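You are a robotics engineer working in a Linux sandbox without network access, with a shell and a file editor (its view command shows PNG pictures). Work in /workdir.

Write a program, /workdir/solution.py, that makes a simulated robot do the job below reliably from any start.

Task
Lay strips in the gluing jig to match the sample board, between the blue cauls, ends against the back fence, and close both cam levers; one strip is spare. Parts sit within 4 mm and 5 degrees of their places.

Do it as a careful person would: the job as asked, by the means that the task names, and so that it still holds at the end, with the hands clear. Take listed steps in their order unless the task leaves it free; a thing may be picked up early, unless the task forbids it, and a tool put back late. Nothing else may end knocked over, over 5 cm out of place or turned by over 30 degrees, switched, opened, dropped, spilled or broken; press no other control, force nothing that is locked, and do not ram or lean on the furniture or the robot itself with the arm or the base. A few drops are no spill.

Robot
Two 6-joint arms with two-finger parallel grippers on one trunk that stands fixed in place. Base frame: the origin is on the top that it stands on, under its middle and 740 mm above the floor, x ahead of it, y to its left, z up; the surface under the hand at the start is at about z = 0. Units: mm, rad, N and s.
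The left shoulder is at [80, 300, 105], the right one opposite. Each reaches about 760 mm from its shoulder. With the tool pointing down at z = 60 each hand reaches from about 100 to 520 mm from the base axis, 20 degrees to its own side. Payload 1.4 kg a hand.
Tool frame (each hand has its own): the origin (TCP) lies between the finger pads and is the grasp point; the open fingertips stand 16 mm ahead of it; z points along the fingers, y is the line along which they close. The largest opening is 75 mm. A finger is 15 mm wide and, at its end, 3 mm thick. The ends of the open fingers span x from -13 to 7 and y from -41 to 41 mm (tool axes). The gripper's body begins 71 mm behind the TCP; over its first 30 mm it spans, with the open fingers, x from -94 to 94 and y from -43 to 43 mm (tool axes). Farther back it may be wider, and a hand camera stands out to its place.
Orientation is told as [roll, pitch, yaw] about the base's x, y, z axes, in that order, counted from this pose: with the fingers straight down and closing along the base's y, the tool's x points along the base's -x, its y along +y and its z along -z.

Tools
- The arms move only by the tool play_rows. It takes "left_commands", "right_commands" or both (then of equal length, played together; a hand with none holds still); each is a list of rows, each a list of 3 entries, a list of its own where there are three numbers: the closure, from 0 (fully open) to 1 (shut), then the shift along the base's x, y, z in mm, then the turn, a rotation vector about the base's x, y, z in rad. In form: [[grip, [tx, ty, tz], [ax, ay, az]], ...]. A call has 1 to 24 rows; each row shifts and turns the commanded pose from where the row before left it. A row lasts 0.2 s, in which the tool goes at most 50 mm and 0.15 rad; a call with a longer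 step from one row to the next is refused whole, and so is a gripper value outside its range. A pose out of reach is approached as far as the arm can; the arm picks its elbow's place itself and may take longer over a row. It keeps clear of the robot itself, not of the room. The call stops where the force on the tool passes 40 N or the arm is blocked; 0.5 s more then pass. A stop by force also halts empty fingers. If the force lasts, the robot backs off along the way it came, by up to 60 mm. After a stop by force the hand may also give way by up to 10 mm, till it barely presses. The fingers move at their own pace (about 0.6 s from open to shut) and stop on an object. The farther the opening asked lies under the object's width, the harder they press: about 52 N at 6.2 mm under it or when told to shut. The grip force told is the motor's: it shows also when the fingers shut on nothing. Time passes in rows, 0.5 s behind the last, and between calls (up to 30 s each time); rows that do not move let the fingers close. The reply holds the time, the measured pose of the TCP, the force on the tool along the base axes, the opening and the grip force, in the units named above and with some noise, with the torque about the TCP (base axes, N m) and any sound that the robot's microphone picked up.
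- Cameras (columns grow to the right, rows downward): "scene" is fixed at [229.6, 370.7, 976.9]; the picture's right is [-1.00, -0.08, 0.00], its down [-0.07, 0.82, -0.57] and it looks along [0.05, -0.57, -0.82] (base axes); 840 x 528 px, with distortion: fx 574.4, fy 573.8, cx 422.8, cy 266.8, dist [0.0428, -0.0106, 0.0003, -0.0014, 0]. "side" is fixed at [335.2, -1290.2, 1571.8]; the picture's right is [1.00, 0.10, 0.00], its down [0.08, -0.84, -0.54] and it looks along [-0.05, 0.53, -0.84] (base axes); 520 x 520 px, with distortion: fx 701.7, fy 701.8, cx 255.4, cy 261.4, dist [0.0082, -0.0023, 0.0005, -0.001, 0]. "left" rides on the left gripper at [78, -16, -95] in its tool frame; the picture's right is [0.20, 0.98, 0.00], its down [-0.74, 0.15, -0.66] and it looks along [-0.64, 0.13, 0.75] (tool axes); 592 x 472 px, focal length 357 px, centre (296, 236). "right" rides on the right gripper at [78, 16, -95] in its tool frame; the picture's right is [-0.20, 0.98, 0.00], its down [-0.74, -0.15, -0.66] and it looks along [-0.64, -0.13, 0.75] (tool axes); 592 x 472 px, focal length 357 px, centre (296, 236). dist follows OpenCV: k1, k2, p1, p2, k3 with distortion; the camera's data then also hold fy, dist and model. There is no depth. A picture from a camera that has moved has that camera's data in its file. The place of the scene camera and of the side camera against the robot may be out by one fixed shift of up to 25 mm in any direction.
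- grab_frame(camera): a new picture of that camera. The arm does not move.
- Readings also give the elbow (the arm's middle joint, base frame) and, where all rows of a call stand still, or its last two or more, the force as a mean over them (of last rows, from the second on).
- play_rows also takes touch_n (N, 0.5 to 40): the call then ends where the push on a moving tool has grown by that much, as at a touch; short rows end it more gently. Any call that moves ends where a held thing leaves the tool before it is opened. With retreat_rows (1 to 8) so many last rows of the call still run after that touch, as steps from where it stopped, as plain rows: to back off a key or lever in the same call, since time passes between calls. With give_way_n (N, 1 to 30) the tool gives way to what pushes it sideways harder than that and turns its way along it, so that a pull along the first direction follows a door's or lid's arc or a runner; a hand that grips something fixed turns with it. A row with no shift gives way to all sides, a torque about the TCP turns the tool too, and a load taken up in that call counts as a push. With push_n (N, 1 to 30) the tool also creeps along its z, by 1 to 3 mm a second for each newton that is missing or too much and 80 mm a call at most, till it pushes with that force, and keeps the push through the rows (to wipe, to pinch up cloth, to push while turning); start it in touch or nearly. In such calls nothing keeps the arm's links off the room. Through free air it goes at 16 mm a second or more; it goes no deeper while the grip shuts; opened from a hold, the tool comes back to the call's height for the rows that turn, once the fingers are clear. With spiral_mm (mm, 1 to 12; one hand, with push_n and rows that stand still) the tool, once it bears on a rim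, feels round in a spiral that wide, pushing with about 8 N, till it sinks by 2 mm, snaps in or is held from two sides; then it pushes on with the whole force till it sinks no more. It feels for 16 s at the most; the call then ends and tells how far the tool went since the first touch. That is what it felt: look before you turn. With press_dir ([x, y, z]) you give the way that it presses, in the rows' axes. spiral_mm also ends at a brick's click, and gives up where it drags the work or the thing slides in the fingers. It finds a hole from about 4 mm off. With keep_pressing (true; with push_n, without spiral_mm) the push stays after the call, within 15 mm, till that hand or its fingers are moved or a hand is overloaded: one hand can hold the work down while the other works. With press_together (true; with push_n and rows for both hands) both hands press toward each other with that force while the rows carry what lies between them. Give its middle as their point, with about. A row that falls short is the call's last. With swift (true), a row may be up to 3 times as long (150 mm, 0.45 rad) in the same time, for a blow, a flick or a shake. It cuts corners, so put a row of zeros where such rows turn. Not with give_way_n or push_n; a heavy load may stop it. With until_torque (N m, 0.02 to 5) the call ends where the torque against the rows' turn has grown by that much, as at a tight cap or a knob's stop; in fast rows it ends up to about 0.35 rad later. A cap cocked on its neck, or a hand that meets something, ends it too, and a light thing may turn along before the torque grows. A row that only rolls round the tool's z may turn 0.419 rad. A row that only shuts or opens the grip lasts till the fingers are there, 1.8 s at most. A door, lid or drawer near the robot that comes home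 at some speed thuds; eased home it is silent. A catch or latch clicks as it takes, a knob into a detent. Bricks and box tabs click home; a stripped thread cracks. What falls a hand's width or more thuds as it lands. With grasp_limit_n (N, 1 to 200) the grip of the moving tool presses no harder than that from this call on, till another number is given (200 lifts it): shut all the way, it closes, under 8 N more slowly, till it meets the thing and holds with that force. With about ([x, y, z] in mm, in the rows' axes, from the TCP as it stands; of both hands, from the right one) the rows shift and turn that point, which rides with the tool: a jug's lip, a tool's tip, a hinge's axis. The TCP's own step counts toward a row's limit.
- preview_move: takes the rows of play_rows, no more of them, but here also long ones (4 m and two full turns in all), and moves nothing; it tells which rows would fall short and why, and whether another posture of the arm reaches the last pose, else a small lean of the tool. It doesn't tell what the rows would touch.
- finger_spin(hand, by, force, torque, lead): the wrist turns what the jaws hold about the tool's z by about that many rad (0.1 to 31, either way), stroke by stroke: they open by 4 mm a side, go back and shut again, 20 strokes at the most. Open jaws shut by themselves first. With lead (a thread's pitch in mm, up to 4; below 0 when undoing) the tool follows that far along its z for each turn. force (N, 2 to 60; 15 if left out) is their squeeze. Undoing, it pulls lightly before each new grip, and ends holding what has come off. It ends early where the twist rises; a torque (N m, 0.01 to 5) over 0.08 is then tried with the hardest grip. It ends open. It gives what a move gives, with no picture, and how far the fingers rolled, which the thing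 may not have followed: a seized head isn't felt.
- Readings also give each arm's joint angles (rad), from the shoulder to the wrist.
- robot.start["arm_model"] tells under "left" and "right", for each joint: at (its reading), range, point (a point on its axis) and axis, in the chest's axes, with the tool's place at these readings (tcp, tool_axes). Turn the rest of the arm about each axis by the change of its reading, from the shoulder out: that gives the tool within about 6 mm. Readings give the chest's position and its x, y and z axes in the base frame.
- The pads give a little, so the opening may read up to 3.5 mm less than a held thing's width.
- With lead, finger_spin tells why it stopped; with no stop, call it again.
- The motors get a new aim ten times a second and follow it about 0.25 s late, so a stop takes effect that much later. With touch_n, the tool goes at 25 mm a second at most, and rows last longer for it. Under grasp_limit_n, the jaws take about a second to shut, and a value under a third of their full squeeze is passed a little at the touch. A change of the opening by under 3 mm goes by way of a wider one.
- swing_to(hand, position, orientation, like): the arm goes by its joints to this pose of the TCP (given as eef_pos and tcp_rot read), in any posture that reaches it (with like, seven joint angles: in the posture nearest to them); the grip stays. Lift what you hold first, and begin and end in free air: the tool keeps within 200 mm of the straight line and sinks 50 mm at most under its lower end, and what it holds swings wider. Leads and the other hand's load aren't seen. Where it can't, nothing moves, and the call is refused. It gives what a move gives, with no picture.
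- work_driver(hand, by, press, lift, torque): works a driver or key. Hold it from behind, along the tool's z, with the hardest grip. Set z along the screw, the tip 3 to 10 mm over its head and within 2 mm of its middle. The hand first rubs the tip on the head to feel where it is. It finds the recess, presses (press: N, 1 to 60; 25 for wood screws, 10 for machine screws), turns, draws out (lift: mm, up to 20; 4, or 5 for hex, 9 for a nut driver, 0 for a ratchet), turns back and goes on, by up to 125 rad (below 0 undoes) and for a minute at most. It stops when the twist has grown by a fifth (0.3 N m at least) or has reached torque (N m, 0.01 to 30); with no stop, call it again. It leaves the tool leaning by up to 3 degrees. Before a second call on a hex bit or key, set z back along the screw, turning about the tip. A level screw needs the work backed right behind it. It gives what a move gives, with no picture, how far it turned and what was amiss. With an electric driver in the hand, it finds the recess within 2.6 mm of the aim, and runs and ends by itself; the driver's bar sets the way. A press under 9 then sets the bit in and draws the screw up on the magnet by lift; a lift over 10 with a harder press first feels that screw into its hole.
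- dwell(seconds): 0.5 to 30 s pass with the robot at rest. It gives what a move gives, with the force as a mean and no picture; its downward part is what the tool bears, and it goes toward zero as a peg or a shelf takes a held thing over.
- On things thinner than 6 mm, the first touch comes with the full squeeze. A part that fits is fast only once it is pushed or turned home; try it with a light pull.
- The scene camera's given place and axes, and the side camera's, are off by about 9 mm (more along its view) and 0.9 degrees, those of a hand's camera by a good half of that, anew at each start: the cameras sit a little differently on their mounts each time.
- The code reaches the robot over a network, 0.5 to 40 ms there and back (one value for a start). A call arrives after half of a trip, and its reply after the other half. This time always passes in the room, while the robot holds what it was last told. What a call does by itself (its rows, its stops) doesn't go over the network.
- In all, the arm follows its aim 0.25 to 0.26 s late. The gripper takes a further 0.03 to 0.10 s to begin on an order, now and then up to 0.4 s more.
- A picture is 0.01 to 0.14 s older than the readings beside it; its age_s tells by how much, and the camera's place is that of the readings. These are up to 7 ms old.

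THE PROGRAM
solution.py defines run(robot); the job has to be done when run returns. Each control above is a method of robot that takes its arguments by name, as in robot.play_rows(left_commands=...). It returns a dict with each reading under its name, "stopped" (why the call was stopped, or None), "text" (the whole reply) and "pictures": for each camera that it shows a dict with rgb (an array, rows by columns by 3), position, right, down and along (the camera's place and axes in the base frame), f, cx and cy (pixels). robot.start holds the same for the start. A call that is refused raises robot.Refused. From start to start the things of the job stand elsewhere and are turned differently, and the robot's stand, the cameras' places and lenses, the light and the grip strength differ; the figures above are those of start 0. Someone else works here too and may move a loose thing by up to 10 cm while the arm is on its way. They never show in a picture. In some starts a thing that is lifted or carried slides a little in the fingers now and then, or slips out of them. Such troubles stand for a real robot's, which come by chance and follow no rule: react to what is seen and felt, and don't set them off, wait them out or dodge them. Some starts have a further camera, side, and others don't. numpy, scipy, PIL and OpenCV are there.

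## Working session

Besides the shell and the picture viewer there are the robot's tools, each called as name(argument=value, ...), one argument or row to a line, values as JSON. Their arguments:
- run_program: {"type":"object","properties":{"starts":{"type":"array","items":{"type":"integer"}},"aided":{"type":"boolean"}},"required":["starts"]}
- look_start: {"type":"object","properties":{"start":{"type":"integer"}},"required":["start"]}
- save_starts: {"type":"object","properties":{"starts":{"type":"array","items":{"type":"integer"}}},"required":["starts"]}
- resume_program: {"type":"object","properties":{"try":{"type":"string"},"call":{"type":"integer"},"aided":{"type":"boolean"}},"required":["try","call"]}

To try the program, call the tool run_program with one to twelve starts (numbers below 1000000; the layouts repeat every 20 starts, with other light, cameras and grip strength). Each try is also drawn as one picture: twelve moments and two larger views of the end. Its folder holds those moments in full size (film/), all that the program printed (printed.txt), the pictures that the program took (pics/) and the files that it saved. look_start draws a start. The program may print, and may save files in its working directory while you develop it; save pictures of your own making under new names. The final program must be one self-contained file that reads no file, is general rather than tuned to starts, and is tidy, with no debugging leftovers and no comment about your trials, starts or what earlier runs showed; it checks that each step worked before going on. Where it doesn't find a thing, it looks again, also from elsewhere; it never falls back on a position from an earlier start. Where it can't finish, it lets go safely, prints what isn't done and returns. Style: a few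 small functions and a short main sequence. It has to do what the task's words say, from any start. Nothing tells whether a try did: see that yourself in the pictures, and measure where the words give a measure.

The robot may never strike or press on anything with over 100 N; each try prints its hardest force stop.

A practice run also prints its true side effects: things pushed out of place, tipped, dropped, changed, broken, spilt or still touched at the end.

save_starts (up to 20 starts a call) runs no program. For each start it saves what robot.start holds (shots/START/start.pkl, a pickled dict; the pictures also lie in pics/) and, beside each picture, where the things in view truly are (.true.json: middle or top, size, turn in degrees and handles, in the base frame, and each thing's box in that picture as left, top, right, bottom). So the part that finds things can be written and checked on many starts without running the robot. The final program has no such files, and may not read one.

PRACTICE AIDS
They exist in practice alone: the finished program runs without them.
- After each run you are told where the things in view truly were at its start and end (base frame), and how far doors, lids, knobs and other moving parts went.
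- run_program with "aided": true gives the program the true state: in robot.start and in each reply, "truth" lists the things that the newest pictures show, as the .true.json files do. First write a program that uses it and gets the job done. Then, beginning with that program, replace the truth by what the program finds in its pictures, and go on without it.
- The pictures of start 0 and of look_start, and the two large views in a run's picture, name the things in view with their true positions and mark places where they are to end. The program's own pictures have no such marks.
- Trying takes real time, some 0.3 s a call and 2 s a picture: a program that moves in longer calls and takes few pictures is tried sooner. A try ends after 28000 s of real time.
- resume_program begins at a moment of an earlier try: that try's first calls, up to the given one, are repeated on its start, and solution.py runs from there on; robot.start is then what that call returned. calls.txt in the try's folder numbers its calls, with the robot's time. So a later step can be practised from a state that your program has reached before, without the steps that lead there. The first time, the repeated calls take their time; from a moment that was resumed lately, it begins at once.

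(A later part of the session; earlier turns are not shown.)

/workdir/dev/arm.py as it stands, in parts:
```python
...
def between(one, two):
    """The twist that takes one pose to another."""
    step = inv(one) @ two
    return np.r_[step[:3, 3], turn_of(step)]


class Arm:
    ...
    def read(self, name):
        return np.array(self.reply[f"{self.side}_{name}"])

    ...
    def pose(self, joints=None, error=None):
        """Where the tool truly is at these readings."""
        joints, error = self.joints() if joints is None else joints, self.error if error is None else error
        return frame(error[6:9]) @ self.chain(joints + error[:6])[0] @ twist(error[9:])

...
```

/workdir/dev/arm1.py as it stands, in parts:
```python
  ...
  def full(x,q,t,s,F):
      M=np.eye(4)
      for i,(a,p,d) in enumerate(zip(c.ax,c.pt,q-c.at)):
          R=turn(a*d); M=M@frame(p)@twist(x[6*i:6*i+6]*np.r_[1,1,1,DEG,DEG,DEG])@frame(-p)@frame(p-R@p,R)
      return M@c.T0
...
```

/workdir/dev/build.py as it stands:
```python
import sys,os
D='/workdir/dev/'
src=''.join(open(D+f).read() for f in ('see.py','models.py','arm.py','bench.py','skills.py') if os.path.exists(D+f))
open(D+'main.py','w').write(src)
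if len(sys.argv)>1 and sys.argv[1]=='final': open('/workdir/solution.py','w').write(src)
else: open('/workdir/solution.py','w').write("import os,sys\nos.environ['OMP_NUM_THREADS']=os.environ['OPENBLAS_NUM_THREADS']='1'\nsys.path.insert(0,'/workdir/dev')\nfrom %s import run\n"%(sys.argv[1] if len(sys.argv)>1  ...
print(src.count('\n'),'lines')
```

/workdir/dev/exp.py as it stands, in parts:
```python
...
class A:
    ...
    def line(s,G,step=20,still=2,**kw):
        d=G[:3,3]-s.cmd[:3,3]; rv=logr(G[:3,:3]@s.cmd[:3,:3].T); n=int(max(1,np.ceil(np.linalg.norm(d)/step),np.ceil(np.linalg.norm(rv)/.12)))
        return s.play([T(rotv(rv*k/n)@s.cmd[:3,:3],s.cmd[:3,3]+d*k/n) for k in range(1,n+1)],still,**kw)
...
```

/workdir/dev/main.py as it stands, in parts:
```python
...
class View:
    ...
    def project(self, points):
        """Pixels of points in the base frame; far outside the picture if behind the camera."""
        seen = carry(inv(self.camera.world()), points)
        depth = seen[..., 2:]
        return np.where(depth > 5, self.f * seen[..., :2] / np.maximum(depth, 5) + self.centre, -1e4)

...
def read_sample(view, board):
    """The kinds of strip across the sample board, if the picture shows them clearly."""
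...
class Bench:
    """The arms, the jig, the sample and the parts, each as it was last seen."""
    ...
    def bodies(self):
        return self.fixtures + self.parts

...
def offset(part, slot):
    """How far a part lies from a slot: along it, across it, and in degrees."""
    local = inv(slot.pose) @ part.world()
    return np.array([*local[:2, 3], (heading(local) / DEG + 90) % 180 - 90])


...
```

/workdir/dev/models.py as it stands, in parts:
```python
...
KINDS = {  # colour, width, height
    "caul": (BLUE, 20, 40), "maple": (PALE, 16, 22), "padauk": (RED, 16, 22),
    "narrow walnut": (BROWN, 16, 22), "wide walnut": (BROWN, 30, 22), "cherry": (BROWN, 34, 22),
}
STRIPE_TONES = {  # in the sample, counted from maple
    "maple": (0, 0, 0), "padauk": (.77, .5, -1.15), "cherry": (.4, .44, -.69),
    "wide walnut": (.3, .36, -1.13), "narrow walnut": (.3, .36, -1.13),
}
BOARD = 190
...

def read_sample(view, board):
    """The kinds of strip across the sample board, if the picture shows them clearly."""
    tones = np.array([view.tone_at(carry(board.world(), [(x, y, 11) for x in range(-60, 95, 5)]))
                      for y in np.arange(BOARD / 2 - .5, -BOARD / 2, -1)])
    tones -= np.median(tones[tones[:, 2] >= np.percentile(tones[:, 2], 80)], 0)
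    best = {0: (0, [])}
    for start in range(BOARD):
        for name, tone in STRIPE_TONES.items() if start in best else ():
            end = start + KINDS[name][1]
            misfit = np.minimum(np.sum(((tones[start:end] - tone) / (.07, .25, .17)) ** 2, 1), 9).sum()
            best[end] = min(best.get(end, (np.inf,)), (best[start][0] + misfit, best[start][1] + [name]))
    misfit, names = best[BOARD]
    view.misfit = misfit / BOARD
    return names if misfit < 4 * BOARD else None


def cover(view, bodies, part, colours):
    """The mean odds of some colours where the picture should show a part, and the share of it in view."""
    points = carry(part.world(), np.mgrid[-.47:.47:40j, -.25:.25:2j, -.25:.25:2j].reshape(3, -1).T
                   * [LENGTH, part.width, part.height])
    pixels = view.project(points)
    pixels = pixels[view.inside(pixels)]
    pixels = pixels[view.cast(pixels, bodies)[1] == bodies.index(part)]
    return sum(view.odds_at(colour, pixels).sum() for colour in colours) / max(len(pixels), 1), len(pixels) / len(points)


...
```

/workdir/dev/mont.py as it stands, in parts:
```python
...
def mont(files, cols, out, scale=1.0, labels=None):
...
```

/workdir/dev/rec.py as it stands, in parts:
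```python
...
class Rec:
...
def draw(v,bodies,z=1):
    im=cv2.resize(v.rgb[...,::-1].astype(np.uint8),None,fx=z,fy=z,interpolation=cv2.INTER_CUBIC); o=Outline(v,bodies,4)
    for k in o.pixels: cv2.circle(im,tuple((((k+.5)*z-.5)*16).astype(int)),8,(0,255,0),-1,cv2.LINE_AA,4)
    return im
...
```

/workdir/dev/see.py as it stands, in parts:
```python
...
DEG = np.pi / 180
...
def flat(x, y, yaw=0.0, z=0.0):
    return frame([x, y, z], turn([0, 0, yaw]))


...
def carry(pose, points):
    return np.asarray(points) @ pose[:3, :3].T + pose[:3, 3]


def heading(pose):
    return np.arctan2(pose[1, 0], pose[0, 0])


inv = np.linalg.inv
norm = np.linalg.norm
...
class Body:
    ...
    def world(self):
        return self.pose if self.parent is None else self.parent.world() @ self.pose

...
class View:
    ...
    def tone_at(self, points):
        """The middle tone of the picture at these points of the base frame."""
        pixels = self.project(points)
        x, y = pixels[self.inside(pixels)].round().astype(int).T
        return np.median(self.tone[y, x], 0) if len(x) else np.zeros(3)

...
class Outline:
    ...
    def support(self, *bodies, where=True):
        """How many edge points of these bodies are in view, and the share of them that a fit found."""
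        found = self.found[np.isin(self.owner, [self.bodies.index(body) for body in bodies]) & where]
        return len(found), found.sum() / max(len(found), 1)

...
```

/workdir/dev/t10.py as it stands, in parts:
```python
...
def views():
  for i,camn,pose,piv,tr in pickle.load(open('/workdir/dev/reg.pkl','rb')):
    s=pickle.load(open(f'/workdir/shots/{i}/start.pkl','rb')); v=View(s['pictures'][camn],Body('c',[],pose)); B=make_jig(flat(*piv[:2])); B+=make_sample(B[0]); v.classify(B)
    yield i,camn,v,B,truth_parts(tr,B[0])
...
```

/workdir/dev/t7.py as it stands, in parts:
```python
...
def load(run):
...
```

```bash
cd /workdir/dev && cat skills.py rec.py
```

```text
# ---------------------------------------------------------------- taking parts up and putting them down

class Unfinished(Exception):
    """The job can't be brought to its end."""


def grip_pose(part, back, lean, roll=0.0):
    """The tool's pose in a part's frame, gripping it so far behind its middle."""
    depth = (16 if part.name == "caul" else 18) - 10 * abs(np.sin(roll))
    return hand_pose([-back, 0, part.height / 2 - depth + FINGERTIP], 0, lean, roll)


def backed(pose, mm):
    return pose @ frame([0, 0, -mm])


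def plan_grasp(bench, arm, part, goal):
    """The cost of the easiest grasp that reaches a part, keeps clear and can set it down at the goal, and that grasp."""
    options = sorted((abs(back) / 25 + abs(lean - 3) / 8 + abs(roll) / 3 + flip / 3, flip, back, lean, roll)
                     for flip in (0, np.pi) for back in (-60, -40, -20, 0, 20, 40, 60, 80)
                     for lean in (-10, 0, 10, 18, 26) for roll in (-20, -10, 0, 10, 20))
    others, best = bench.obstacles(arm, part), (np.inf, None)
    hands = [(extra, hand_points(part.width + extra)) for extra in (28, 20, 15, 11)]
    for cost, flip, back, lean, roll in options:
        grip = grip_pose(part, back, lean * DEG, roll * DEG)
        pose, there = part.pose @ flat(0, 0, flip) @ grip, goal @ grip_pose(part, back, lean * DEG)
        if cost >= best[0] or norm(backed(pose, 140)[:2, 3] - arm.base[:2]) > 560:
            continue
        if clearance(carry(there, HAND_SKIN), [bench.posts]) < 15:
            continue
        if not all(arm.solve(place)[1] for place in (backed(pose, 45), pose, shifted(there, z=45))):
            continue
        room, extra = max((min(extra / 2, clearance(carry(pose, points), others, -9) + 2), extra)
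                          for extra, points in hands)
        cost += max(0, 9 - room) ** 2 / 8
        if room > 1 and cost < best[0]:
            best = cost, (flat(0, 0, flip), grip, part.width + extra)
    return best


def pick(bench, arm, part, goal):
    """Take a part up, looking at it twice on the way."""
    for back, height in ((40, 85), (0, 42)):
        grasp = plan_grasp(bench, arm, part, goal)[1]
        if grasp is None:
            raise Setback(f"no grasp reaches the {part.name}")
        flip, grip, opening = grasp
        part.pose, arm.opening = part.pose @ flip, 75 if back else opening
        bench.travel(arm, arm.solve(part.pose @ grip @ frame([back, 0, -height]))[0])
        part.loosen((3, 3, 0), (0, 0, 1))
        view = bench.look(arm, search=bool(back))
        if part not in bench.parts or view.outline.support(part)[1] < .35:
            raise Setback(f"the {part.name} isn't where it was")
    arm.move(backed(part.pose @ grip, 28), within=2)
    arm.move(part.pose @ grip, within=2.5)
    width = arm.grip(0) + .7
    fits = [name for name, kind in KINDS.items() if kind[0] == part.colour and abs(kind[1] - width) < 2]
    if part.name not in fits:
        arm.grip(opening + 4)
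        part.rename((fits + [part.name])[0])
        raise Setback(f"what the fingers closed on is {width:.0f} mm wide")
    local = inv(arm.pose()) @ part.pose
    along = local[:3, 0] * [1, 0, 1] / norm(local[[0, 2], 0])
    part.pose = frame(local[:3, 3] * [1, 0, 1], np.transpose([along, [0, 1, 0], np.cross(along, [0, 1, 0])]))
    part.parent, part.doubt, arm.held = arm.tool, np.zeros((6, 6)), part
    arm.move(backed(arm.pose(), 55))


def let_go(arm, level):
    """Open just enough to leave the held part where it stands, and draw the fingers out."""
    part, world = arm.held, arm.held.world()
    arm.held, part.parent, part.doubt = None, None, np.zeros((6, 6))
    part.pose = flat(*world[:2, 3], heading(world), level + part.height / 2)
    part.loosen((3, 2, 0), (0, 0, 1))
    arm.grip(part.width + 7)
    arm.move(shifted(arm.pose(), z=48))


def lower(bench, arm, goal):
    """Bring the held part to just above a goal, checking twice how it sits in the fingers."""
    part = arm.held
    bench.travel(arm, arm.solve(shifted(goal, z=50) @ inv(part.pose))[0])
    part.loosen((3, .4, 1.5), (.7, 2, .4))
    bench.look(arm)
    arm.move(shifted(goal, z=42) @ inv(part.pose), within=3)
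    arm.move(shifted(goal, z=5) @ inv(part.pose), within=2)
    bench.look(arm)


def free_spots(bench, arm, other, part):
    """Free places on the table that both arms reach well, the best first."""
    points, spots = skin(part.shapes), []
    for x, y, yaw in np.mgrid[150:451:30, -300:301:30, 0:360:30].reshape(3, -1).T:
        spot = flat(x, y, yaw * DEG, part.height / 2)
        away = [spot[:2, 3] - one.base[:2] for one in (arm, other)]
        cost = sum(max(norm(way), 330) / 20 for way in away) - 2 * away[0] @ spot[:2, 0] / norm(away[0])
        if 200 < min(map(norm, away)) and max(map(norm, away)) < 450:
            room = clearance(carry(spot, points), [bench.posts] + bench.bodies(), -99)
            spots += [(cost - min(room, 45) / 5, len(spots), spot)] * int(room > 15)
    return [spot for *_, spot in sorted(spots)]


def bring_near(bench, arm, part):
    """Have either arm move a part to where this one reaches it well."""
    plans = [(plan_grasp(bench, other, part, spot)[0], index, spot) for index, other in enumerate(bench.arms)
             for spot in free_spots(bench, other, arm, part)[:1]]
    cost, index, spot = min(plans, default=(np.inf, 0, None))
    if cost == np.inf:
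        return False
    other = bench.arms[index]
    if other is not arm:
        bench.park(arm)
    if not other.calibrated:
        bench.calibrate(other)
    pick(bench, other, part, spot)
    lower(bench, other, spot)
    other.move(spot @ inv(part.pose), step=10)
    let_go(other, 0)
    bench.park(other)
    return True


def search(bench, arm):
    """Look for parts, first with the fixed cameras, then with the hands from place to place."""
    yield
    for name in bench.fixed_cameras:
        bench.travel(arm, arm.solve(bench.fixtures[0].pose @ hand_pose([20, 120, 150], lean=10 * DEG))[0])
        yield bench.survey(name)
    for one in (arm, *(other for other in bench.arms if other is not arm)):
        if not one.calibrated:
            bench.park(arm)
            bench.calibrate(one)
        one.opening = 0
        for bearing in (-90, -60, -30, 0, 30, 60):
            outward = flat(*one.base[:2], -bearing * DEG * np.sign(one.base[1]))
            if one is arm or bearing >= 0:
                bench.travel(one, one.solve(outward @ hand_pose([260, 0, 190], lean=10 * DEG))[0])
                yield bench.look(one, search=True)
        bench.park(one)


def fetch(bench, arm, slot, laid):
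    """Take up the handiest loose part of the kind that a slot needs."""
    for _ in search(bench, arm):
        parts = [part for part in bench.parts if part.name == slot.name and part not in laid]
        costs = [plan_grasp(bench, arm, part, slot.pose)[0] for part in parts]
        if min(costs, default=np.inf) < np.inf:
            return pick(bench, arm, parts[np.argmin(costs)], slot.pose)
        if any(bring_near(bench, arm, part) for part in parts):
            return None
    raise Unfinished(f"no {slot.name} was found within reach")


# ---------------------------------------------------------------- filling the jig

def make_slots(jig, names):
    """Where each part is to lie, from the side fence on, and how wide a gap the fingers need beside it."""
    slots, y, beside = [], SIDE_FENCE, 28
    for name in ["caul", *names, "caul"]:
        _, width, height = KINDS[name]
        slots.append(Part(name, jig.pose @ flat(BACK_FENCE - LENGTH / 2, y - width / 2, 0, BED + height / 2)))
        slots[-1].gap = 10 if height > beside + 14 else 13 + (beside - height + 18) / 4
        y, beside = y - width, height
    return slots


def offset(part, slot):
    """How far a part lies from a slot: along it, across it, and in degrees."""
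    local = inv(slot.pose) @ part.world()
    return np.array([*local[:2, 3], (heading(local) / DEG + 90) % 180 - 90])


def part_in(bench, slot, laid):
    """The part of the right kind that lies in a slot or just beside it."""
    return next((part for part in bench.parts if part.name == slot.name and part.parent is None and part not in laid
                 and np.all(abs(offset(part, slot) + [0, 12, 0]) < [25, 18, 10])), None)


def lay(bench, arm, slot):
    """Lower the held part beside its slot, slide it against the back fence and let go."""
    part = arm.held
    lower(bench, arm, slot.pose @ flat(-12, -slot.gap))
    arm.move(slot.pose @ flat(4, -slot.gap) @ inv(part.pose), step=8)
    for _ in range(4):
        if arm.shove(5 * slot.pose[:3, 0]) < 2 and offset(part, slot)[0] > -4:
            break
    let_go(arm, BED)
    arm.grip(0)
    bench.look(arm)


def fingertips(pose, place, roll=0.0):
    """The tool's pose that puts the shut fingertips at a place in some frame."""
    return backed(pose @ hand_pose(place, roll=roll), FINGERTIP)


def push_sideways(bench, arm, part, slot):
    """Push a laid part against its neighbour with the tips of the shut fingers."""
    roll = 15 * DEG if part.width < part.height else 0
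    side = offset(part, slot)[1]

    def tips(y, z):
        return fingertips(slot.pose, [-8, y - part.width / 2 - 3, z - part.height / 2], roll)

    arm.opening = 0
    bench.travel(arm, arm.solve(tips(side - 9, part.height + 14))[0])
    arm.move(tips(side - 9, part.height + 8), within=2.5)
    arm.move(tips(side - 8, 5), within=2.5)
    arm.move(tips(2, 5), step=8)
    arm.shove(5 * slot.pose[:3, 1])
    arm.move(tips(-6, 6))
    arm.move(tips(-9, 60))
    part.pose = slot.pose @ flat(offset(part, slot)[0], 0)


def drag_lengthways(bench, arm, part, slot):
    """Press on a laid part's top with the shut fingers and drag it to the back fence."""
    short, side, _ = offset(part, slot)
    arm.opening = 0
    bench.travel(arm, arm.solve(fingertips(slot.pose, [0, side, part.height / 2 + 30]))[0])
    bench.look(arm)
    arm.move(fingertips(slot.pose, [0, offset(part, slot)[1], part.height / 2 + 5]), within=2)
    arm.move(shifted(arm.pose(), z=-6))
    arm.shove([0, 0, -8])
    gone = 0
    for _ in range(6):
        if gone < 2 - short:
            gone += arm.shove(6 * slot.pose[:3, 0])
    arm.move(shifted(arm.pose(), z=45))
    part.pose = slot.pose @ flat(0, side)


def inspect(bench, arm, slot):
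    """Look across the jig at a slot, so that the ends of the parts show well."""
    arm.opening = 0
    views = [arm.solve(slot.pose @ flat(0, 0, yaw) @ hand_pose([-25, 0, 85])) for yaw in (90 * DEG, -90 * DEG)]
    bench.travel(arm, min(views, key=lambda view: (not view[1], abs(view[0][5])))[0])
    return bench.look(arm)


def fill_step(bench, arm, slots):
    """Do the next thing that the first unfinished slot needs; true once all are right."""
    laid = []
    for slot in slots:
        part = part_in(bench, slot, laid)
        if part is None:
            return lay(bench, arm, slot) if arm.held else fetch(bench, arm, slot, laid)
        short, side, skew = offset(part, slot)
        if arm.held is None and part.nudges < 4 and (side < -4 or abs(skew) > 2 or short < -2.8):
            part.nudges += 1
            (push_sideways if side < -4 or abs(skew) > 2 else drag_lengthways)(bench, arm, part, slot)
            part.loosen((2, 2, 0), (0, 0, 1))
            return inspect(bench, arm, slot) is None
        laid.append(part)
    return True


# ---------------------------------------------------------------- the levers

def lever_angle(lever):
    return (heading(lever.pose) + 1.5 * np.pi) % (2 * np.pi) - 1.5 * np.pi


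def shut_step(bench, arm, lever):
    """Swing a lever shut by its handle; true once it is seen shut."""
    def over(angle, z):
        return lever.parent.pose @ hand_pose(carry(flat(*lever.pose[:2, 3], angle), [LEVER_LENGTH, 0, z]))

    arm.opening = 50
    bench.travel(arm, arm.solve(over(lever_angle(lever), 125))[0])
    bench.look(arm, also=[lever.loosen(degrees=(0, 0, 8))])
    angle = lever_angle(lever)
    print("lever", angle / DEG)
    if angle < LEVER_SHUT + 5 * DEG:
        return True
    arm.move(over(angle, 103), within=3)
    arm.move(over(angle, 76), within=3)
    arm.grip(0, grasp_limit_n=6)
    for angle in np.arange(angle - 15 * DEG, LEVER_SHUT - 20 * DEG, -10 * DEG):
        arm.move(over(angle, 76), step=10)
        x, y, _ = carry(inv(lever.parent.pose), arm.pose()[:3, 3]) - lever.pose[:3, 3]
        print(round(angle / DEG), round(np.arctan2(y, x) / DEG), round(np.hypot(x, y)), arm.read("force"), arm.read("width"))
    lever.pose = flat(*lever.pose[:2, 3], np.arctan2(y, x))
    arm.sync()
    arm.grip(45, grasp_limit_n=200)
    arm.move(shifted(arm.pose(), z=45))
    return False


# ---------------------------------------------------------------- the job

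def recover(bench):
    """After a setback, find out what the hands still hold and lift them."""
    for arm in bench.arms:
        if arm.held and arm.grip(0) < arm.held.width - 4:
            bench.parts.remove(arm.held)
            arm.held = None
        if arm.pose()[2, 3] < 70:
            arm.move(backed(arm.pose(), 50))


def keep_at(bench, step, what, tries):
    """Repeat a step till it says that nothing is left to do."""
    for _ in range(tries):
        try:
            if step():
                return
        except Setback as trouble:
            print("setback:", trouble)
            recover(bench)
    raise Unfinished(what)


def set_up(bench):
    """Find the jig, choose the arm that works at it, and tie the cameras to the jig."""
    for arm in bench.arms:
        arm.sync()
    jig = next(filter(None, (find_jig(bench.fixed_view(name)) for name in bench.fixed_cameras)), None)
    if jig is None:
        raise Unfinished("the jig wasn't found")
    jig[0].pose, jig[0].doubt = flat(*jig[0].pose[:2, 3], heading(jig[0].pose)), np.zeros((6, 6))
    bench.fixtures = jig + make_sample(jig[0])
    arm, other = sorted(bench.arms, key=lambda arm: norm(carry(jig[0].pose, [52, 130, 0]) - arm.base))
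    bench.park(other)
    bench.travel(arm, arm.solve(jig[0].pose @ hand_pose([10, 130, 130], lean=5 * DEG))[0])
    bench.calibrate(arm)
    bench.look(arm, also=[jig[0].loosen((16, 16, 0), (0, 0, 1))])
    bench.look(arm)
    return arm


def study_sample(bench, arm):
    for name in bench.fixed_cameras:
        view = bench.survey(name)
        names = view and read_sample(view, bench.fixtures[-1])
        if names:
            return names
    raise Unfinished("the sample board couldn't be read")


def run(robot):
    bench = Bench(robot)
    try:
        arm = set_up(bench)
        slots = make_slots(bench.fixtures[0], study_sample(bench, arm))
        keep_at(bench, lambda: fill_step(bench, arm, slots), "the jig isn't filled", 70)
        for lever in bench.fixtures[1:3]:
            keep_at(bench, lambda: shut_step(bench, arm, lever), "a lever isn't shut", 4)
        bench.park(arm)
        print("done")
    except Unfinished as reason:
        print("not done:", reason)
"""dev helpers: logging robot, overlays"""
import os,pickle,time,numpy as np,cv2
cv2.setNumThreads(1)
import main as M
from main import *
np.set_printoptions(precision=1,suppress=True,linewidth=170)
class Rec:
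    def __init__(s,robot):
        s.r=robot; s.start=robot.start; s.Refused=robot.Refused; s.log=[]; s.truth={t['name']+str(i):t for i,t in enumerate(robot.start.get('truth',[]))}; s.n=0; s.last=None
    def __getattr__(s,name):
        f=getattr(s.r,name)
        def g(**kw):
            r=f(**kw); s.n+=1
            if name=='grab_frame': s.last=r
            s.log.append((name,kw,{k:v for k,v in r.items() if k not in('pictures',)})); return r
        return g
def draw(v,bodies,z=1):
    im=cv2.resize(v.rgb[...,::-1].astype(np.uint8),None,fx=z,fy=z,interpolation=cv2.INTER_CUBIC); o=Outline(v,bodies,4)
    for k in o.pixels: cv2.circle(im,tuple((((k+.5)*z-.5)*16).astype(int)),8,(0,255,0),-1,cv2.LINE_AA,4)
    return im
def truth_parts(tr,jig):
    piv=[t for t in tr if t['name']=='near cam lever'][0]['pivot']; X=jig.pose@inv(flat(*piv[:2])); out=[]
    for t in tr:
        if 'size' in t and 'sample' not in t['name']:
            n=[k for k in KINDS if k in t['name']][0]; out.append(Part(n,X@flat(*t['centre'][:2],(t['yaw']+90)*DEG,t['centre'][2])))
    return out
```

View /workdir/start0/pics/000_scene.png

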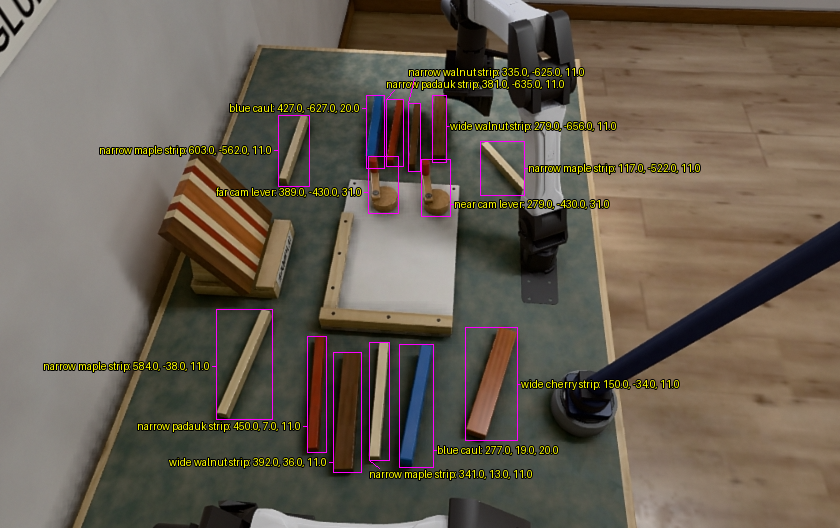

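```bash
cd /workdir/dev && cat t10.py t11.py e2.py mont.py; ls ../runs ../runs/008_start0 | head -60; python3 -c "
import json;print(json.dumps(json.load(open('/workdir/shots/0/pics/000_scene.true.json')))[:3000])"
```

```text
import os; os.environ['OMP_NUM_THREADS']='1'
from rec import *
np.set_printoptions(precision=2,suppress=True,linewidth=170)
def views():
  for i,camn,pose,piv,tr in pickle.load(open('/workdir/dev/reg.pkl','rb')):
    s=pickle.load(open(f'/workdir/shots/{i}/start.pkl','rb')); v=View(s['pictures'][camn],Body('c',[],pose)); B=make_jig(flat(*piv[:2])); B+=make_sample(B[0]); v.classify(B)
    yield i,camn,v,B,truth_parts(tr,B[0])
if __name__=='__main__':
  R=[];Q=[]
  for i,camn,v,B,P in views():
    T=[]
    for y in(80,57,41,25,0,-25,-41,-57,-80):
        px=v.project(carry(B[-1].world(),[(x,y+d,11) for x in range(-60,95,5) for d in(-3,0,3)])); px=px[v.inside(px)].round().astype(int)
        T.append(np.median(v.tone[px[:,1],px[:,0]],0) if len(px) else np.full(3,np.nan))
    T=np.array(T); R.append(T-np.median(T[[1,3,5,7]],0))
    for p in P:
        if p.colour==BROWN and p.width>20 and cover(v,B+P,p,BROWN)[0]>.7:
            px=v.project(carry(p.world(),[(x,d,11) for x in range(-85,95,5) for d in(-6,0,6)])); px=px[v.inside(px)].round().astype(int)
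            Q.append((p.name=='cherry',i,camn=='side',*np.median(v.tone[px[:,1],px[:,0]],0)))
  R=np.array(R)
  for n,k in(('walnut',[0,8]),('maple',[1,3,5,7]),('padauk',[2,6]),('cherry',[4])):
    X=R[:,k].reshape(-1,3); print(n,np.nanpercentile(X,[0,5,50,95,100],axis=0).T.round(2).tolist())
  Q=np.array(Q,float)
  for c in(1,0): X=Q[Q[:,0]==c]; print(c,len(X),np.percentile(X[:,3:],[0,5,25,50,75,95,100],axis=0).T)
  X=np.c_[Q[:,3:],np.ones(len(Q))]; w=np.linalg.lstsq(X,Q[:,0]*2-1,rcond=None)[0]; print(w,np.sort((X@w)[Q[:,0]==1])[:6],np.sort((X@w)[Q[:,0]==0])[-6:])
from t10 import *
ORDER=['wide walnut','maple','padauk','maple','cherry','maple','padauk','maple','wide walnut']
mf=[]
for i,camn,v,B,P in views():
    names=read_sample(v,B[-1]); mf.append(round(v.misfit,1))
    if names!=ORDER: print(i,camn,names,v.misfit)
    if camn!='scene': continue
    class R: start=pickle.load(open(f'/workdir/shots/{i}/start.pkl','rb'))
    b=Bench(R); b.fixtures=B; U=[]
    for p in P:
        if all(norm(p.pose[:2,3]-u.pose[:2,3])>5 for u in U): U.append(p)
    b.parts=U; a,o=sorted(b.arms,key=lambda arm: norm(carry(B[0].pose,[52,130,0])-arm.base)); t=time.time(); out=[]
    br=35*DEG*np.sign(o.base[1]); q=o.solve(flat(*o.base[:2],br)@hand_pose([200,0,170],0,5*DEG))[0]; o.joints=lambda q=q:q
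    for s in make_slots(B[0],ORDER):
        C=[p for p in b.parts if p.name==s.name]; c=[plan_grasp(b,a,p,s.pose)[0] for p in C]; p=C[np.argmin(c)]
        out.append(f"{min(c):.0f}"+(f"{p.name[:4]}{p.pose[:2,3].round().astype(int).tolist()}" if min(c)>9 else ''))
        if min(c)==np.inf:
            out.append(str([[round(plan_grasp(b,x,p,sp)[0],1) for sp in free_spots(b,x,a,p)[:1]] for x in (a,o)]))
        b.parts.remove(p)
    print(i,len(U),*out,f'{time.time()-t:.0f}s')
print(mf)
from rec import *
ORDER=['caul','wide walnut','maple','padauk','maple','cherry','maple','padauk','maple','wide walnut','caul']
L=[]
def run(robot):
    robot=Rec(robot); b=Bench(robot); tr=robot.start['truth']
    try: go(robot,b,tr)
    finally: pickle.dump(robot.log,open('log.pkl','wb'))
def go(robot,b,tr):
    piv=[t for t in tr if t['name']=='near cam lever'][0]['pivot']
    b.fixtures=make_jig(flat(*piv[:2])); jig=b.fixtures[0]; b.fixtures+=make_sample(jig)
    a=b.arms[1] if piv[1]<0 else b.arms[0]; a.sync(); k=[0]; look0=b.look; cur=[None]
    def look(a,**kw):
        p=a.pose(); v=look0(a,**kw); k[0]+=1; cv2.imwrite(f'o{k[0]:02}.png',draw(v,b.bodies()+[v.fingers])); s=''
        if cur[0] is not None:
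            c=cur[0]; w=c.world(); t=min([t for t in robot.last['truth'] if 'size' in t],key=lambda t:norm(w[:3,3]-t['centre']))
            s=f"{c.share:.2f} est {w[:3,3]} {heading(w)/DEG:.1f} true {t['centre']} {t['yaw']} {t.get('tilt','')} slot {(inv(cur[1])@np.r_[t['centre'],1])[:3]}"
        L.append(f'{k[0]} {robot.n} {between(p,a.pose())*[1,1,1,57,57,57]} {s}'); open('looks.txt','w').write('\n'.join(L)); return v
    b.look=look
    def at(x,y,z,**kw): return jig.pose@hand_pose([x,y,z],**kw)
    b.travel(a,a.solve(at(-10,150,120,lean=5*DEG))[0]); b.calibrate(a); b.look(a)
    b.parts=truth_parts(robot.grab_frame(camera='scene')['truth'],jig)
    y=SIDE_FENCE; top=28.5; loose=list(b.parts); cur.append(0)
    for name in ORDER:
        _,w,h=KINDS[name]; slot=jig.pose@flat(BACK_FENCE-100,y-w/2,0,BED+h/2); y-=w
        c=[(plan_grasp(b,a,p,slot)[0],i) for i,p in enumerate(loose) if p.name==name]; print(name,np.round(min(c)[0],1),end=' '); part=loose.pop(min(c)[1]); cur[:]=part,slot
        pick(b,a,part,slot); print(a.read('width'),end='; ')
        lay(b,a,slot,9+.25*max(0,top-(24 if name=='caul' else 4))); top=h
        push_home(b,a,part,slot)
    cur[0]=None; print('calls',robot.n)
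    for lever in b.fixtures[1:3]:
        def hp(ang,z=75): return jig.pose@hand_pose(carry(flat(*lever.pose[:2,3],ang),[LEVER_LENGTH,0,z]))
        a.opening=50; b.travel(a,a.solve(hp(LEVER_OPEN,115))[0]); b.look(a); a.move(hp(LEVER_OPEN,105),2); a.move(hp(LEVER_OPEN),2); print('w',a.grip(0,grasp_limit_n=6))
        for ang in np.arange(-95,-200,-10):
            a.move(hp(ang*DEG),step=10); p=carry(inv(lever.parent.pose),a.pose()[:3,3])-lever.pose[:3,3]
            print(ang,round(np.arctan2(p[1],p[0])/DEG),round(np.hypot(*p[:2])),a.read('force'),a.read('width'),[l for l in a.reply['text'].split('\n') if 'sound' in l or 'click' in l])
            if norm(a.read('force'))>25: break
        a.sync(); a.grip(40); a.move(shifted(a.pose(),z=45)); lever.pose=flat(*lever.pose[:2,3],LEVER_SHUT); b.look(a)
import sys, cv2, numpy as np
def mont(files, cols, out, scale=1.0, labels=None):
    ims=[cv2.imread(f) if isinstance(f,str) else f for f in files]
    ims=[cv2.resize(i,None,fx=scale,fy=scale,interpolation=cv2.INTER_AREA if scale<1 else cv2.INTER_CUBIC) for i in ims]
    h=max(i.shape[0] for i in ims); w=max(i.shape[1] for i in ims)
    rows=(len(ims)+cols-1)//cols
    M=np.zeros((rows*h,cols*w,3),np.uint8)
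    for k,i in enumerate(ims):
        i=i.copy()
        if labels: cv2.putText(i,str(labels[k]),(5,20),0,0.6,(0,255,255),2)
        M[k//cols*h:k//cols*h+i.shape[0],k%cols*w:k%cols*w+i.shape[1]]=i
    cv2.imwrite(out,M)
../runs:
002_start1
003_start0
004_start0
004_start16
005_start1
006_start0
007_start0
008_start0
009_start0
010_start0
011_start0
012_start0
013_start0

../runs/008_start0:
calls.txt
film
film.png
log.pkl
looks.txt
o01.png
o02.png
o03.png
o04.png
o05.png
o06.png
o07.png
o08.png
o09.png
o10.png
o11.png
o12.png
o13.png
o14.png
o15.png
o16.png
o17.png
o18.png
o19.png
o20.png
o21.png
o22.png
o23.png
o24.png
o25.png
o26.png
o27.png
o28.png
o29.png
o30.png
o31.png
o32.png
o33.png
o34.png
o35.png
o36.png
o37.png
o38.png
o39.png
{"time_s": 0.0, "things": [{"name": "blue caul", "centre": [277.0, 19.0, 20.0], "size": [20.0, 200.0, 40.0], "yaw": -5.0, "tilt": 0, "foot_top_z": [0.0, 40.0], "box": [399, 344, 433, 467]}, {"name": "wide walnut strip", "centre": [279.0, -656.0, 11.0], "size": [30.0, 200.0, 22.0], "yaw": 2.0, "tilt": 0, "foot_top_z": [0.0, 22.0], "box": [432, 95, 446, 162]}, {"name": "narrow maple strip", "centre": [341.0, 13.0, 11.0], "size": [16.0, 200.0, 22.0], "yaw": 2.0, "tilt": 0, "foot_top_z": [0.0, 22.0], "box": [369, 342, 389, 460]}, {"name": "narrow padauk strip", "centre": [381.0, -635.0, 11.0], "size": [16.0, 200.0, 22.0], "yaw": 179.0, "tilt": 0, "foot_top_z": [0.0, 22.0], "box": [386, 99, 403, 166]}, {"name": "narrow maple strip", "centre": [584.0, -38.0, 11.0], "size": [16.0, 200.0, 22.0], "yaw": -8.0, "tilt": 0, "foot_top_z": [0.0, 22.0], "box": [216, 309, 272, 419]}, {"name": "wide cherry strip", "centre": [150.0, -34.0, 11.0], "size": [34.0, 200.0, 22.0], "yaw": -16.0, "tilt": 0, "foot_top_z": [0.0, 22.0], "box": [465, 327, 517, 440]},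 {"name": "narrow maple strip", "centre": [117.0, -522.0, 11.0], "size": [16.0, 200.0, 22.0], "yaw": 35.0, "tilt": 0, "foot_top_z": [0.0, 22.0], "box": [480, 141, 524, 195]}, {"name": "narrow padauk strip", "centre": [450.0, 7.0, 11.0], "size": [16.0, 200.0, 22.0], "yaw": 7.0, "tilt": 0, "foot_top_z": [0.0, 22.0], "box": [307, 336, 326, 452]}, {"name": "narrow maple strip", "centre": [603.0, -562.0, 11.0], "size": [16.0, 200.0, 22.0], "yaw": -3.0, "tilt": 0, "foot_top_z": [0.0, 22.0], "box": [278, 115, 309, 186]}, {"name": "wide walnut strip", "centre": [392.0, 36.0, 11.0], "size": [30.0, 200.0, 22.0], "yaw": 4.0, "tilt": 0, "foot_top_z": [0.0, 22.0], "box": [333, 352, 361, 472]}, {"name": "blue caul", "centre": [427.0, -627.0, 20.0], "size": [20.0, 200.0, 40.0], "yaw": 1.0, "tilt": 0, "foot_top_z": [0.0, 40.0], "box": [366, 95, 384, 168]}, {"name": "narrow walnut strip", "centre": [335.0, -625.0, 11.0], "size": [16.0, 200.0, 22.0], "yaw": 1.0, "tilt": 0, "foot_top_z": [0.0, 22.0], "box": [408, 103, 420, 171]}, {"name": "near cam lever", "centre": [279.0, -430.0, 31.0], "handles": [[299.0, -479.0, 64.0]], "moves": "turns", "axis": [0.0, 0.0, -1.0], "pivot": [288.0, -416.0, 24.0], "now": 0.0, "shut_open": [0.0, 100.0], "box": [421, 159, 450, 216]}, {"name": "far cam lever", "centre": [389.0, -430.0, 31.0], "handles": [[409.0, -479.0, 64.0]], "moves": "turns", "axis": [0.0, 0.0, -1.0], "pivot": [398.0, -416.0, 24.0], "now": 0.0, "shut_open": [0.0, 100.0], "box": [368, 156, 398, 213]}]}
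```

```bash
cd /workdir/dev && cat > harness.py <<'EOF'
"""dev harness: logs steps, overlays, est-vs-truth (truth is never used for control)"""
from rec import *
import sys, traceback, functools
ORDER=['caul','wide walnut','maple','padauk','maple','cherry','maple','padauk','maple','wide walnut','caul']
class H: pass
def log(*a):
    H.f.write(f"[{H.robot.n} {H.clock():.0f}s] "+' '.join(str(x) for x in a)+'\n'); H.f.flush()
def kind(n): return [k for k in KINDS if k in n][0]
def note_truth(tr):
    if not tr: return
    for t in tr:
        if 'pivot' in t: H.lev[t['name']]=t
    H.tr=tr
def X(b):
    "true base frame -> my frame"
    piv=H.lev['near cam lever']['pivot']; return b.fixtures[0].pose@inv(flat(*piv[:2]))
def compare(b):
    tr=H.robot.last.get('truth') if H.robot.last else None
    if not tr or not b.fixtures: return ''
    note_truth(tr)
    if 'near cam lever' not in H.lev: return ''
    T=[t for t in tr if 'size' in t and 'sample' not in t['name']]; out=[]; x=X(b); used=set()
    for t in T:
        c=carry(x,t['centre']); tp=x@flat(*t['centre'][:2],(t['yaw']+90)*DEG,t['centre'][2])
        if not b.parts: break
        p=min(b.parts,key=lambda p:norm(p.world()[:3,3]-c)); l=inv(tp)@p.world(); e=np.r_[l[:3,3],(heading(l)/DEG+90)%180-90]
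        if norm(e[:3])>40: out.append(f"MISSING {kind(t['name'])}{np.round(t['centre']).astype(int).tolist()}"); continue
        bad=abs(e[0])>4 or abs(e[1])>3 or abs(e[2])>3 or abs(e[3])>2 or p.name!=kind(t['name']) or t.get('tilt',0)>3
        if bad or p.parent is not None or p is H.cur: out.append(f"{'*' if p is H.cur else ''}{kind(t['name'])}{'' if p.name==kind(t['name']) else '!='+p.name}{np.round(e,1).tolist()}"+(f" tilt{t['tilt']}" if t.get('tilt',0)>1 else ''))
    return '; '.join(out)+' lev '+str([round(t['now']) for t in H.lev.values()])
def wrap(mod,name,desc):
    f=getattr(mod,name)
    def g(*a,**k):
        log('>',name,desc(*a,**k)); return f(*a,**k)
    setattr(mod,name,g)
def where(b,p): return f"{p.name} {np.round(p.world()[:3,3]).astype(int).tolist()} {heading(p.world())/DEG:.0f}"
def cur(p): H.cur=p; return p
def install():
    if getattr(M,'_inst',0): return
    M._inst=1
    init=Bench.__init__
    def __init__(s,r): init(s,r); H.bench=s
    Bench.__init__=__init__
    for nm in ('look','survey'):
        def mk(nm,f):
            def g(s,a,*r,**k):
                p=a.pose() if nm=='look' else None; n0=list(s.parts); t=time.process_time(); v=f(s,a,*r,**k); t=time.process_time()-t; H.k+=1
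                if v is None: log(nm,'None'); return v
                cv2.imwrite(f'o{H.k:03}.jpg',draw(v,s.bodies()+([v.fingers] if nm=='look' else [])),[1,88])
                d=np.round(between(p,a.pose())*[1,1,1,57,57,57],1).tolist() if nm=='look' else a
                sup=np.round(v.outline.support(*s.bodies()),2).tolist() if nm=='look' else ''
                log(f"{nm} o{H.k:03} {t:.1f}s",d,sup,*[f"-({where(s,q)})" for q in n0 if q not in s.parts],*[f"+({where(s,q)})" for q in s.parts if q not in n0],'|',compare(s)); return v
            return g
        setattr(Bench,nm,mk(nm,getattr(Bench,nm)))
    wrap(M,'pick',lambda b,a,p,*r:a.side+' '+where(b,cur(p)))
    for nm in ('push_sideways','drag_lengthways'):
        if hasattr(M,nm): wrap(M,nm,lambda b,a,p,s,*r:cur(p).name+' '+str(np.round(offset(p,s),1)))
    for nm in ('lay','shut_step','recover','bring_near'):
        if hasattr(M,nm): wrap(M,nm,lambda *r,**k:'')
    def pr(*a): log('PRINT',*a); H.prints.append(' '.join(map(str,a)))
    M.print=pr
def verdict(robot):
    T=[]
    for c in H.bench.fixed_cameras:
        tr=robot.grab_frame(camera=c).get('truth'); note_truth(tr)
        for t in tr or []:
            if 'size' in t and all(norm(np.subtract(t['centre'],u['centre']))>1 for u in T): T.append(t)
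    if not T: return
    piv=H.lev['near cam lever']['pivot']; y=piv[1]+276; out=[]; ok=True
    for n in ORDER:
        w=KINDS[n][1]; c=np.array([piv[0]+52,y-w/2,12+KINDS[n][2]/2]); y-=w
        t=min([t for t in T if n in t['name']] or T,key=lambda t:norm(c-t['centre'])); e=t['centre']-c; a=(t['yaw']+90)%180-90
        out.append(f"{e[0]:.0f},{e[1]:.0f}"+(f",z{e[2]:.0f}" if abs(e[2])>1 else '')+(f",a{a:.0f}" if a else '')); ok&=norm(e)<4 and abs(a)<5
    lv=[round(t['now']) for t in H.lev.values()]
    print('VERDICT','OK' if ok and min(lv)>90 else 'FAIL',*out,lv)
def run(robot,main=None):
    install(); H.robot=robot=Rec(robot); H.f=open('log.txt','w'); H.k=0; H.lev={}; H.cur=None; H.prints=[]
    H.clock=lambda:next((r['clock'] for _,_,r in robot.log[::-1] if 'clock' in r),0)
    note_truth(robot.start.get('truth')); t=time.time()
    try: (main or M.run)(robot)
    except Exception: s=traceback.format_exc(); log(s); print(s[-500:])
    print(' / '.join(H.prints)[-400:]); print(f'{robot.n} calls {H.clock():.0f}s real {time.time()-t:.0f}s')
    pickle.dump(robot.log,open('log.pkl','wb')); verdict(robot)
EOF
python3 build.py && python3 -c "import harness"
```

```text
1191 lines
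```

run_program(
  starts=[0],
  aided=true,
)

```text
start 0: the program ran to its end; ended at 2 s after 5 calls; force stops 0; side effects: none; picture: runs/014_start0/film.png
truly, at the start (base frame, mm): blue caul middle [277.0, 19.0, 20.0], turned -5.0 degrees; wide walnut strip middle [279.0, -656.0, 11.0], turned 2.0 degrees; narrow maple strip middle [341.0, 13.0, 11.0], turned 2.0 degrees; narrow padauk strip middle [381.0, -635.0, 11.0], turned 179.0 degrees; narrow maple strip middle [584.0, -38.0, 11.0], turned -8.0 degrees; wide cherry strip middle [150.0, -34.0, 11.0], turned -16.0 degrees; narrow maple strip middle [117.0, -522.0, 11.0], turned 35.0 degrees; narrow padauk strip middle [450.0, 7.0, 11.0], turned 7.0 degrees; narrow maple strip middle [603.0, -562.0, 11.0], turned -3.0 degrees; wide walnut strip middle [392.0, 36.0, 11.0], turned 4.0 degrees; blue caul middle [427.0, -627.0, 20.0], turned 1.0 degrees; narrow walnut strip middle [335.0, -625.0, 11.0], turned 1.0 degrees; near cam lever middle [279.0, -430.0, 31.0], turned to 0.0 degrees (shut 0.0, open 100.0); far cam lever middle [389.0, -430.0, 31.0], turned to 0.0 degrees (shut 0.0, open 100.0)
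truly, at the end (base frame, mm): blue caul middle [277.0, 19.0, 20.0], turned -5.0 degrees; wide walnut strip middle [279.0, -656.0, 11.0], turned 2.0 degrees; narrow maple strip middle [341.0, 13.0, 11.0], turned 2.0 degrees; narrow padauk strip middle [381.0, -635.0, 11.0], turned 179.0 degrees; narrow maple strip middle [584.0, -38.0, 11.0], turned -8.0 degrees; wide cherry strip middle [150.0, -34.0, 11.0], turned -16.0 degrees; narrow maple strip middle [117.0, -522.0, 11.0], turned 35.0 degrees; narrow padauk strip middle [450.0, 7.0, 11.0], turned 7.0 degrees; narrow maple strip middle [603.0, -562.0, 11.0], turned -3.0 degrees; wide walnut strip middle [392.0, 36.0, 11.0], turned 4.0 degrees; blue caul middle [427.0, -627.0, 20.0], turned 1.0 degrees; narrow walnut strip middle [335.0, -625.0, 11.0], turned 1.0 degrees; near cam lever middle [279.0, -430.0, 31.0], turned to 0.0 degrees (shut 0.0, open 100.0); far cam lever middle [389.0, -430.0, 31.0], turned to 0.0 degrees (shut 0.0, open 100.0)
truly, parts that move: near cam lever turns from 0 (shut) to 100 (open) degrees: 0 at the start, 0 to 0 on the way, 0 at the end; far cam lever turns from 0 (shut) to 100 (open) degrees: 0 at the start, 0 to 0 on the way, 0 at the end
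ame in bench.fixed_cameras)), None)
                             ~~~~~~~~^^^^^^^^^^^^^^^^^^^^^^^^
  File "/workdir/dev/main.py", line 427, in find_jig
    count, share = fit(view, bodies, bodies[:1]).support(*bodies)
                   ~~~^^^^^^^^^^^^^^^^^^^^^^^^^^
  File "/workdir/dev/main.py", line 290, in fit
    state[span] = search(outline, motion, state[span], rng)
                  ~~~~~~^^^^^^^^^^^^^^^^^^^^^^^^^^^^^^^^^^^
TypeError: search() takes 2 positional arguments but 4 were given


3 calls 2s real 5s
VERDICT FAIL -63,169,z-12,a-5 52,211,z-12,a4 1,211,z-12,a2 110,221,z-12,a7 1,243,z-12,a2 -190,221,z-12,a-16 1,293,z-12,a2 110,303,z-12,a7 -223,-210,z-12,a35 -61,-321,z-12,a2 87,-267,z-12,a1 [0, 0]
```

```bash
cd /workdir/dev && sed -i 's/^def search(bench, arm):/def look_around(bench, arm):/; s/for _ in search(bench, arm):/for _ in look_around(bench, arm):/' skills.py && python3 build.py && grep -oE "^(def|class) \w+" main.py | sort | uniq -d; cat > t12.py <<'EOF'
from t10 import *
from mont import mont
ims=[];lab=[]
for i,camn,v,B,P in views():
    g=np.mgrid[110:-110:-1,115:-115:-1].transpose(1,2,0)
    px=v.project(carry(B[-1].world(),np.dstack([g,np.full(g.shape[:2],11)]))).astype(np.float32)
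    im=cv2.remap(v.rgb,px,None,cv2.INTER_LINEAR)[...,::-1].astype(np.uint8).copy()
    for y in np.cumsum([0,30,16,16,16,34,16,16,16,30]): cv2.line(im,(int(y+20),100),(int(y+20),112),(0,255,0),1)
    names=read_sample(v,B[-1]); ims.append(im); lab.append(f'{i}{camn[:2]} {v.misfit:.1f}')
mont(ims,8,'/workdir/view/a.png',.8,lab)
EOF
python3 t12.py
```

```text
1191 lines
```

View /workdir/view/a.png

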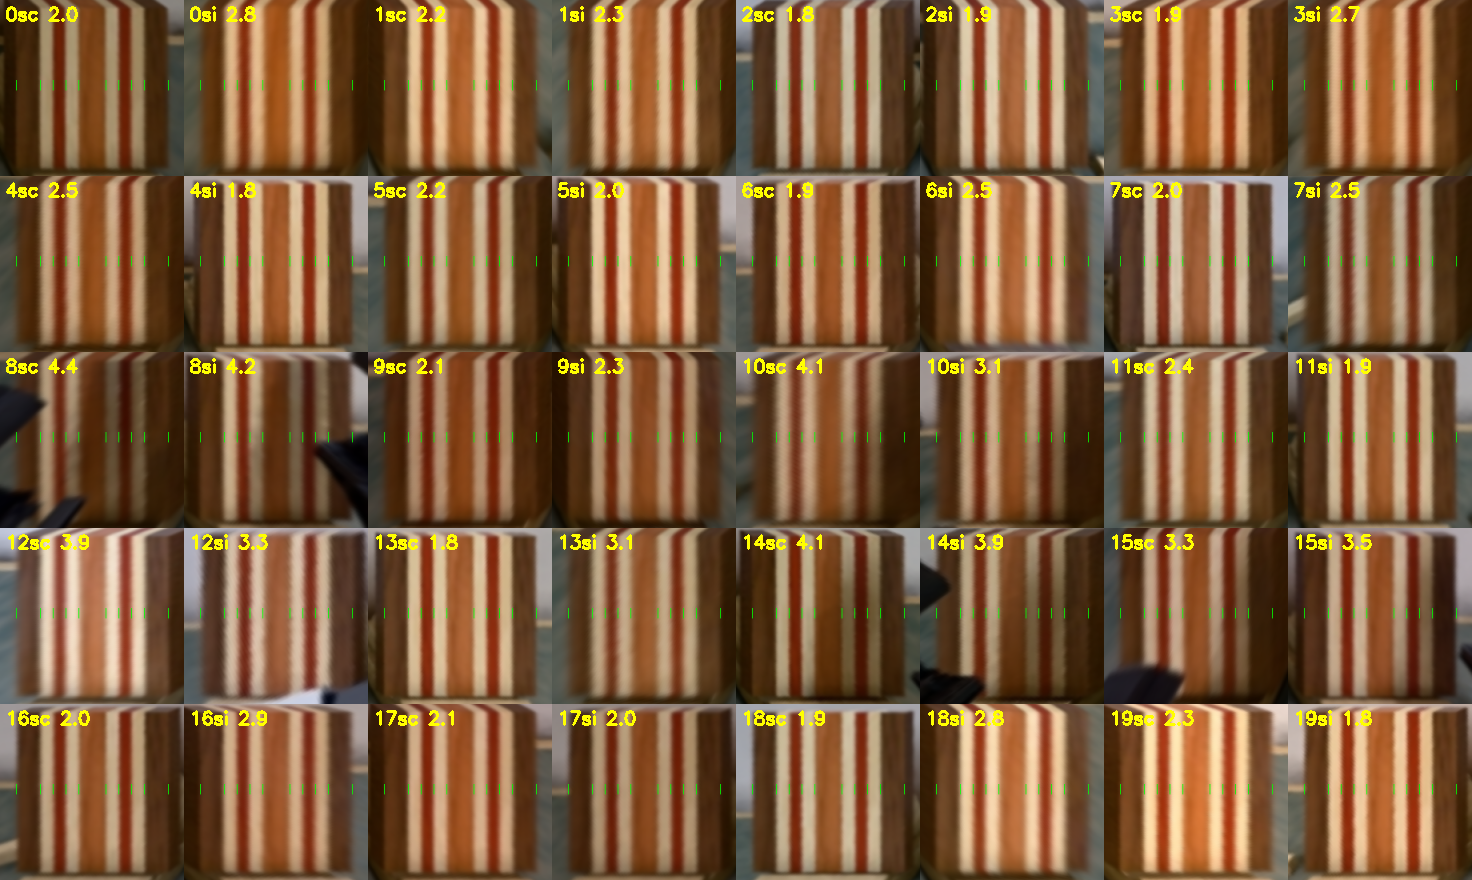

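```bash
cd /workdir/dev && python3 - <<'EOF'
import re
s=open('models.py').read()
a=s.index('def read_sample'); b=s.index('def cover')
s=s[:a]+'''def read_sample(view, board):
    """The kinds of strip across the sample board, and by how much the next best reading is worse."""
    tones = np.array([view.tone_at(carry(board.world(), [(x, y, 11) for x in range(-60, 90, 5)]))
                      for y in np.arange(BOARD / 2 - .5, -BOARD / 2, -1)])
    tones -= np.median(tones[tones[:, 2] >= np.percentile(tones[:, 2], 80)], 0)
    readings = {0: [(0, [])]}
    for start in range(BOARD):
        for name, tone in STRIPE_TONES.items() if start in readings else ():
            end = start + KINDS[name][1]
            off = (tones[start + 4:end - 4] - tone) / (.09, .3, .35)
            misfit = np.minimum(np.sum(off ** 2, 1), 9).mean() * (end - start) + 16 if end <= BOARD else np.inf
            longer = [(cost + misfit, names + [name]) for cost, names in readings[start]]
            readings[end] = sorted(readings.get(end, []) + longer)[:2]
    (best, names), (second, _) = readings[BOARD]
    view.misfit = best / BOARD
    return (second - best) * (best < 3.5 * BOARD), names


'''+s[b:]
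open('models.py','w').write(s)
EOF
python3 build.py; cat > t13.py <<'EOF'
from t10 import *
ORDER=['wide walnut','maple','padauk','maple','cherry','maple','padauk','maple','wide walnut']
for i,camn,v,B,P in views():
    m,names=read_sample(v,B[-1]); print(f'{i}{camn[:2]} {v.misfit:.1f} {m:.0f}', '' if names==ORDER else names,end=' | ')
EOF
python3 t13.py
```

```text
1193 lines
0sc 1.1 124  | 0si 1.7 91  | 1sc 1.0 128  | 1si 1.1 124  | 2sc 0.9 132  | 2si 1.0 134  | 3sc 1.0 126  | 3si 1.4 97  | 4sc 1.3 124  | 4si 1.1 120  | 5sc 1.1 128  | 5si 1.1 117  | 6sc 1.1 118  | 6si 1.2 121  | 7sc 1.2 123  | 7si 1.2 93  | 8sc 2.2 63  | 8si 1.8 103  | 9sc 1.1 130  | 9si 1.1 125  | 10sc 2.3 34 ['wide walnut', 'maple', 'narrow walnut', 'maple', 'cherry', 'maple', 'padauk', 'maple', 'wide walnut'] | 10si 1.3 119  | 11sc 1.2 107  | 11si 1.0 123  | 12sc 2.5 24  | 12si 2.0 75  | 13sc 1.1 128  | 13si 1.9 30  | 14sc 2.1 95  | 14si 1.9 68  | 15sc 1.4 97  | 15si 1.7 93  | 16sc 1.0 124  | 16si 1.6 104  | 17sc 1.0 127  | 17si 1.0 127  | 18sc 1.0 127  | 18si 1.4 112  | 19sc 1.1 131  | 19si 1.0 118  | 
```

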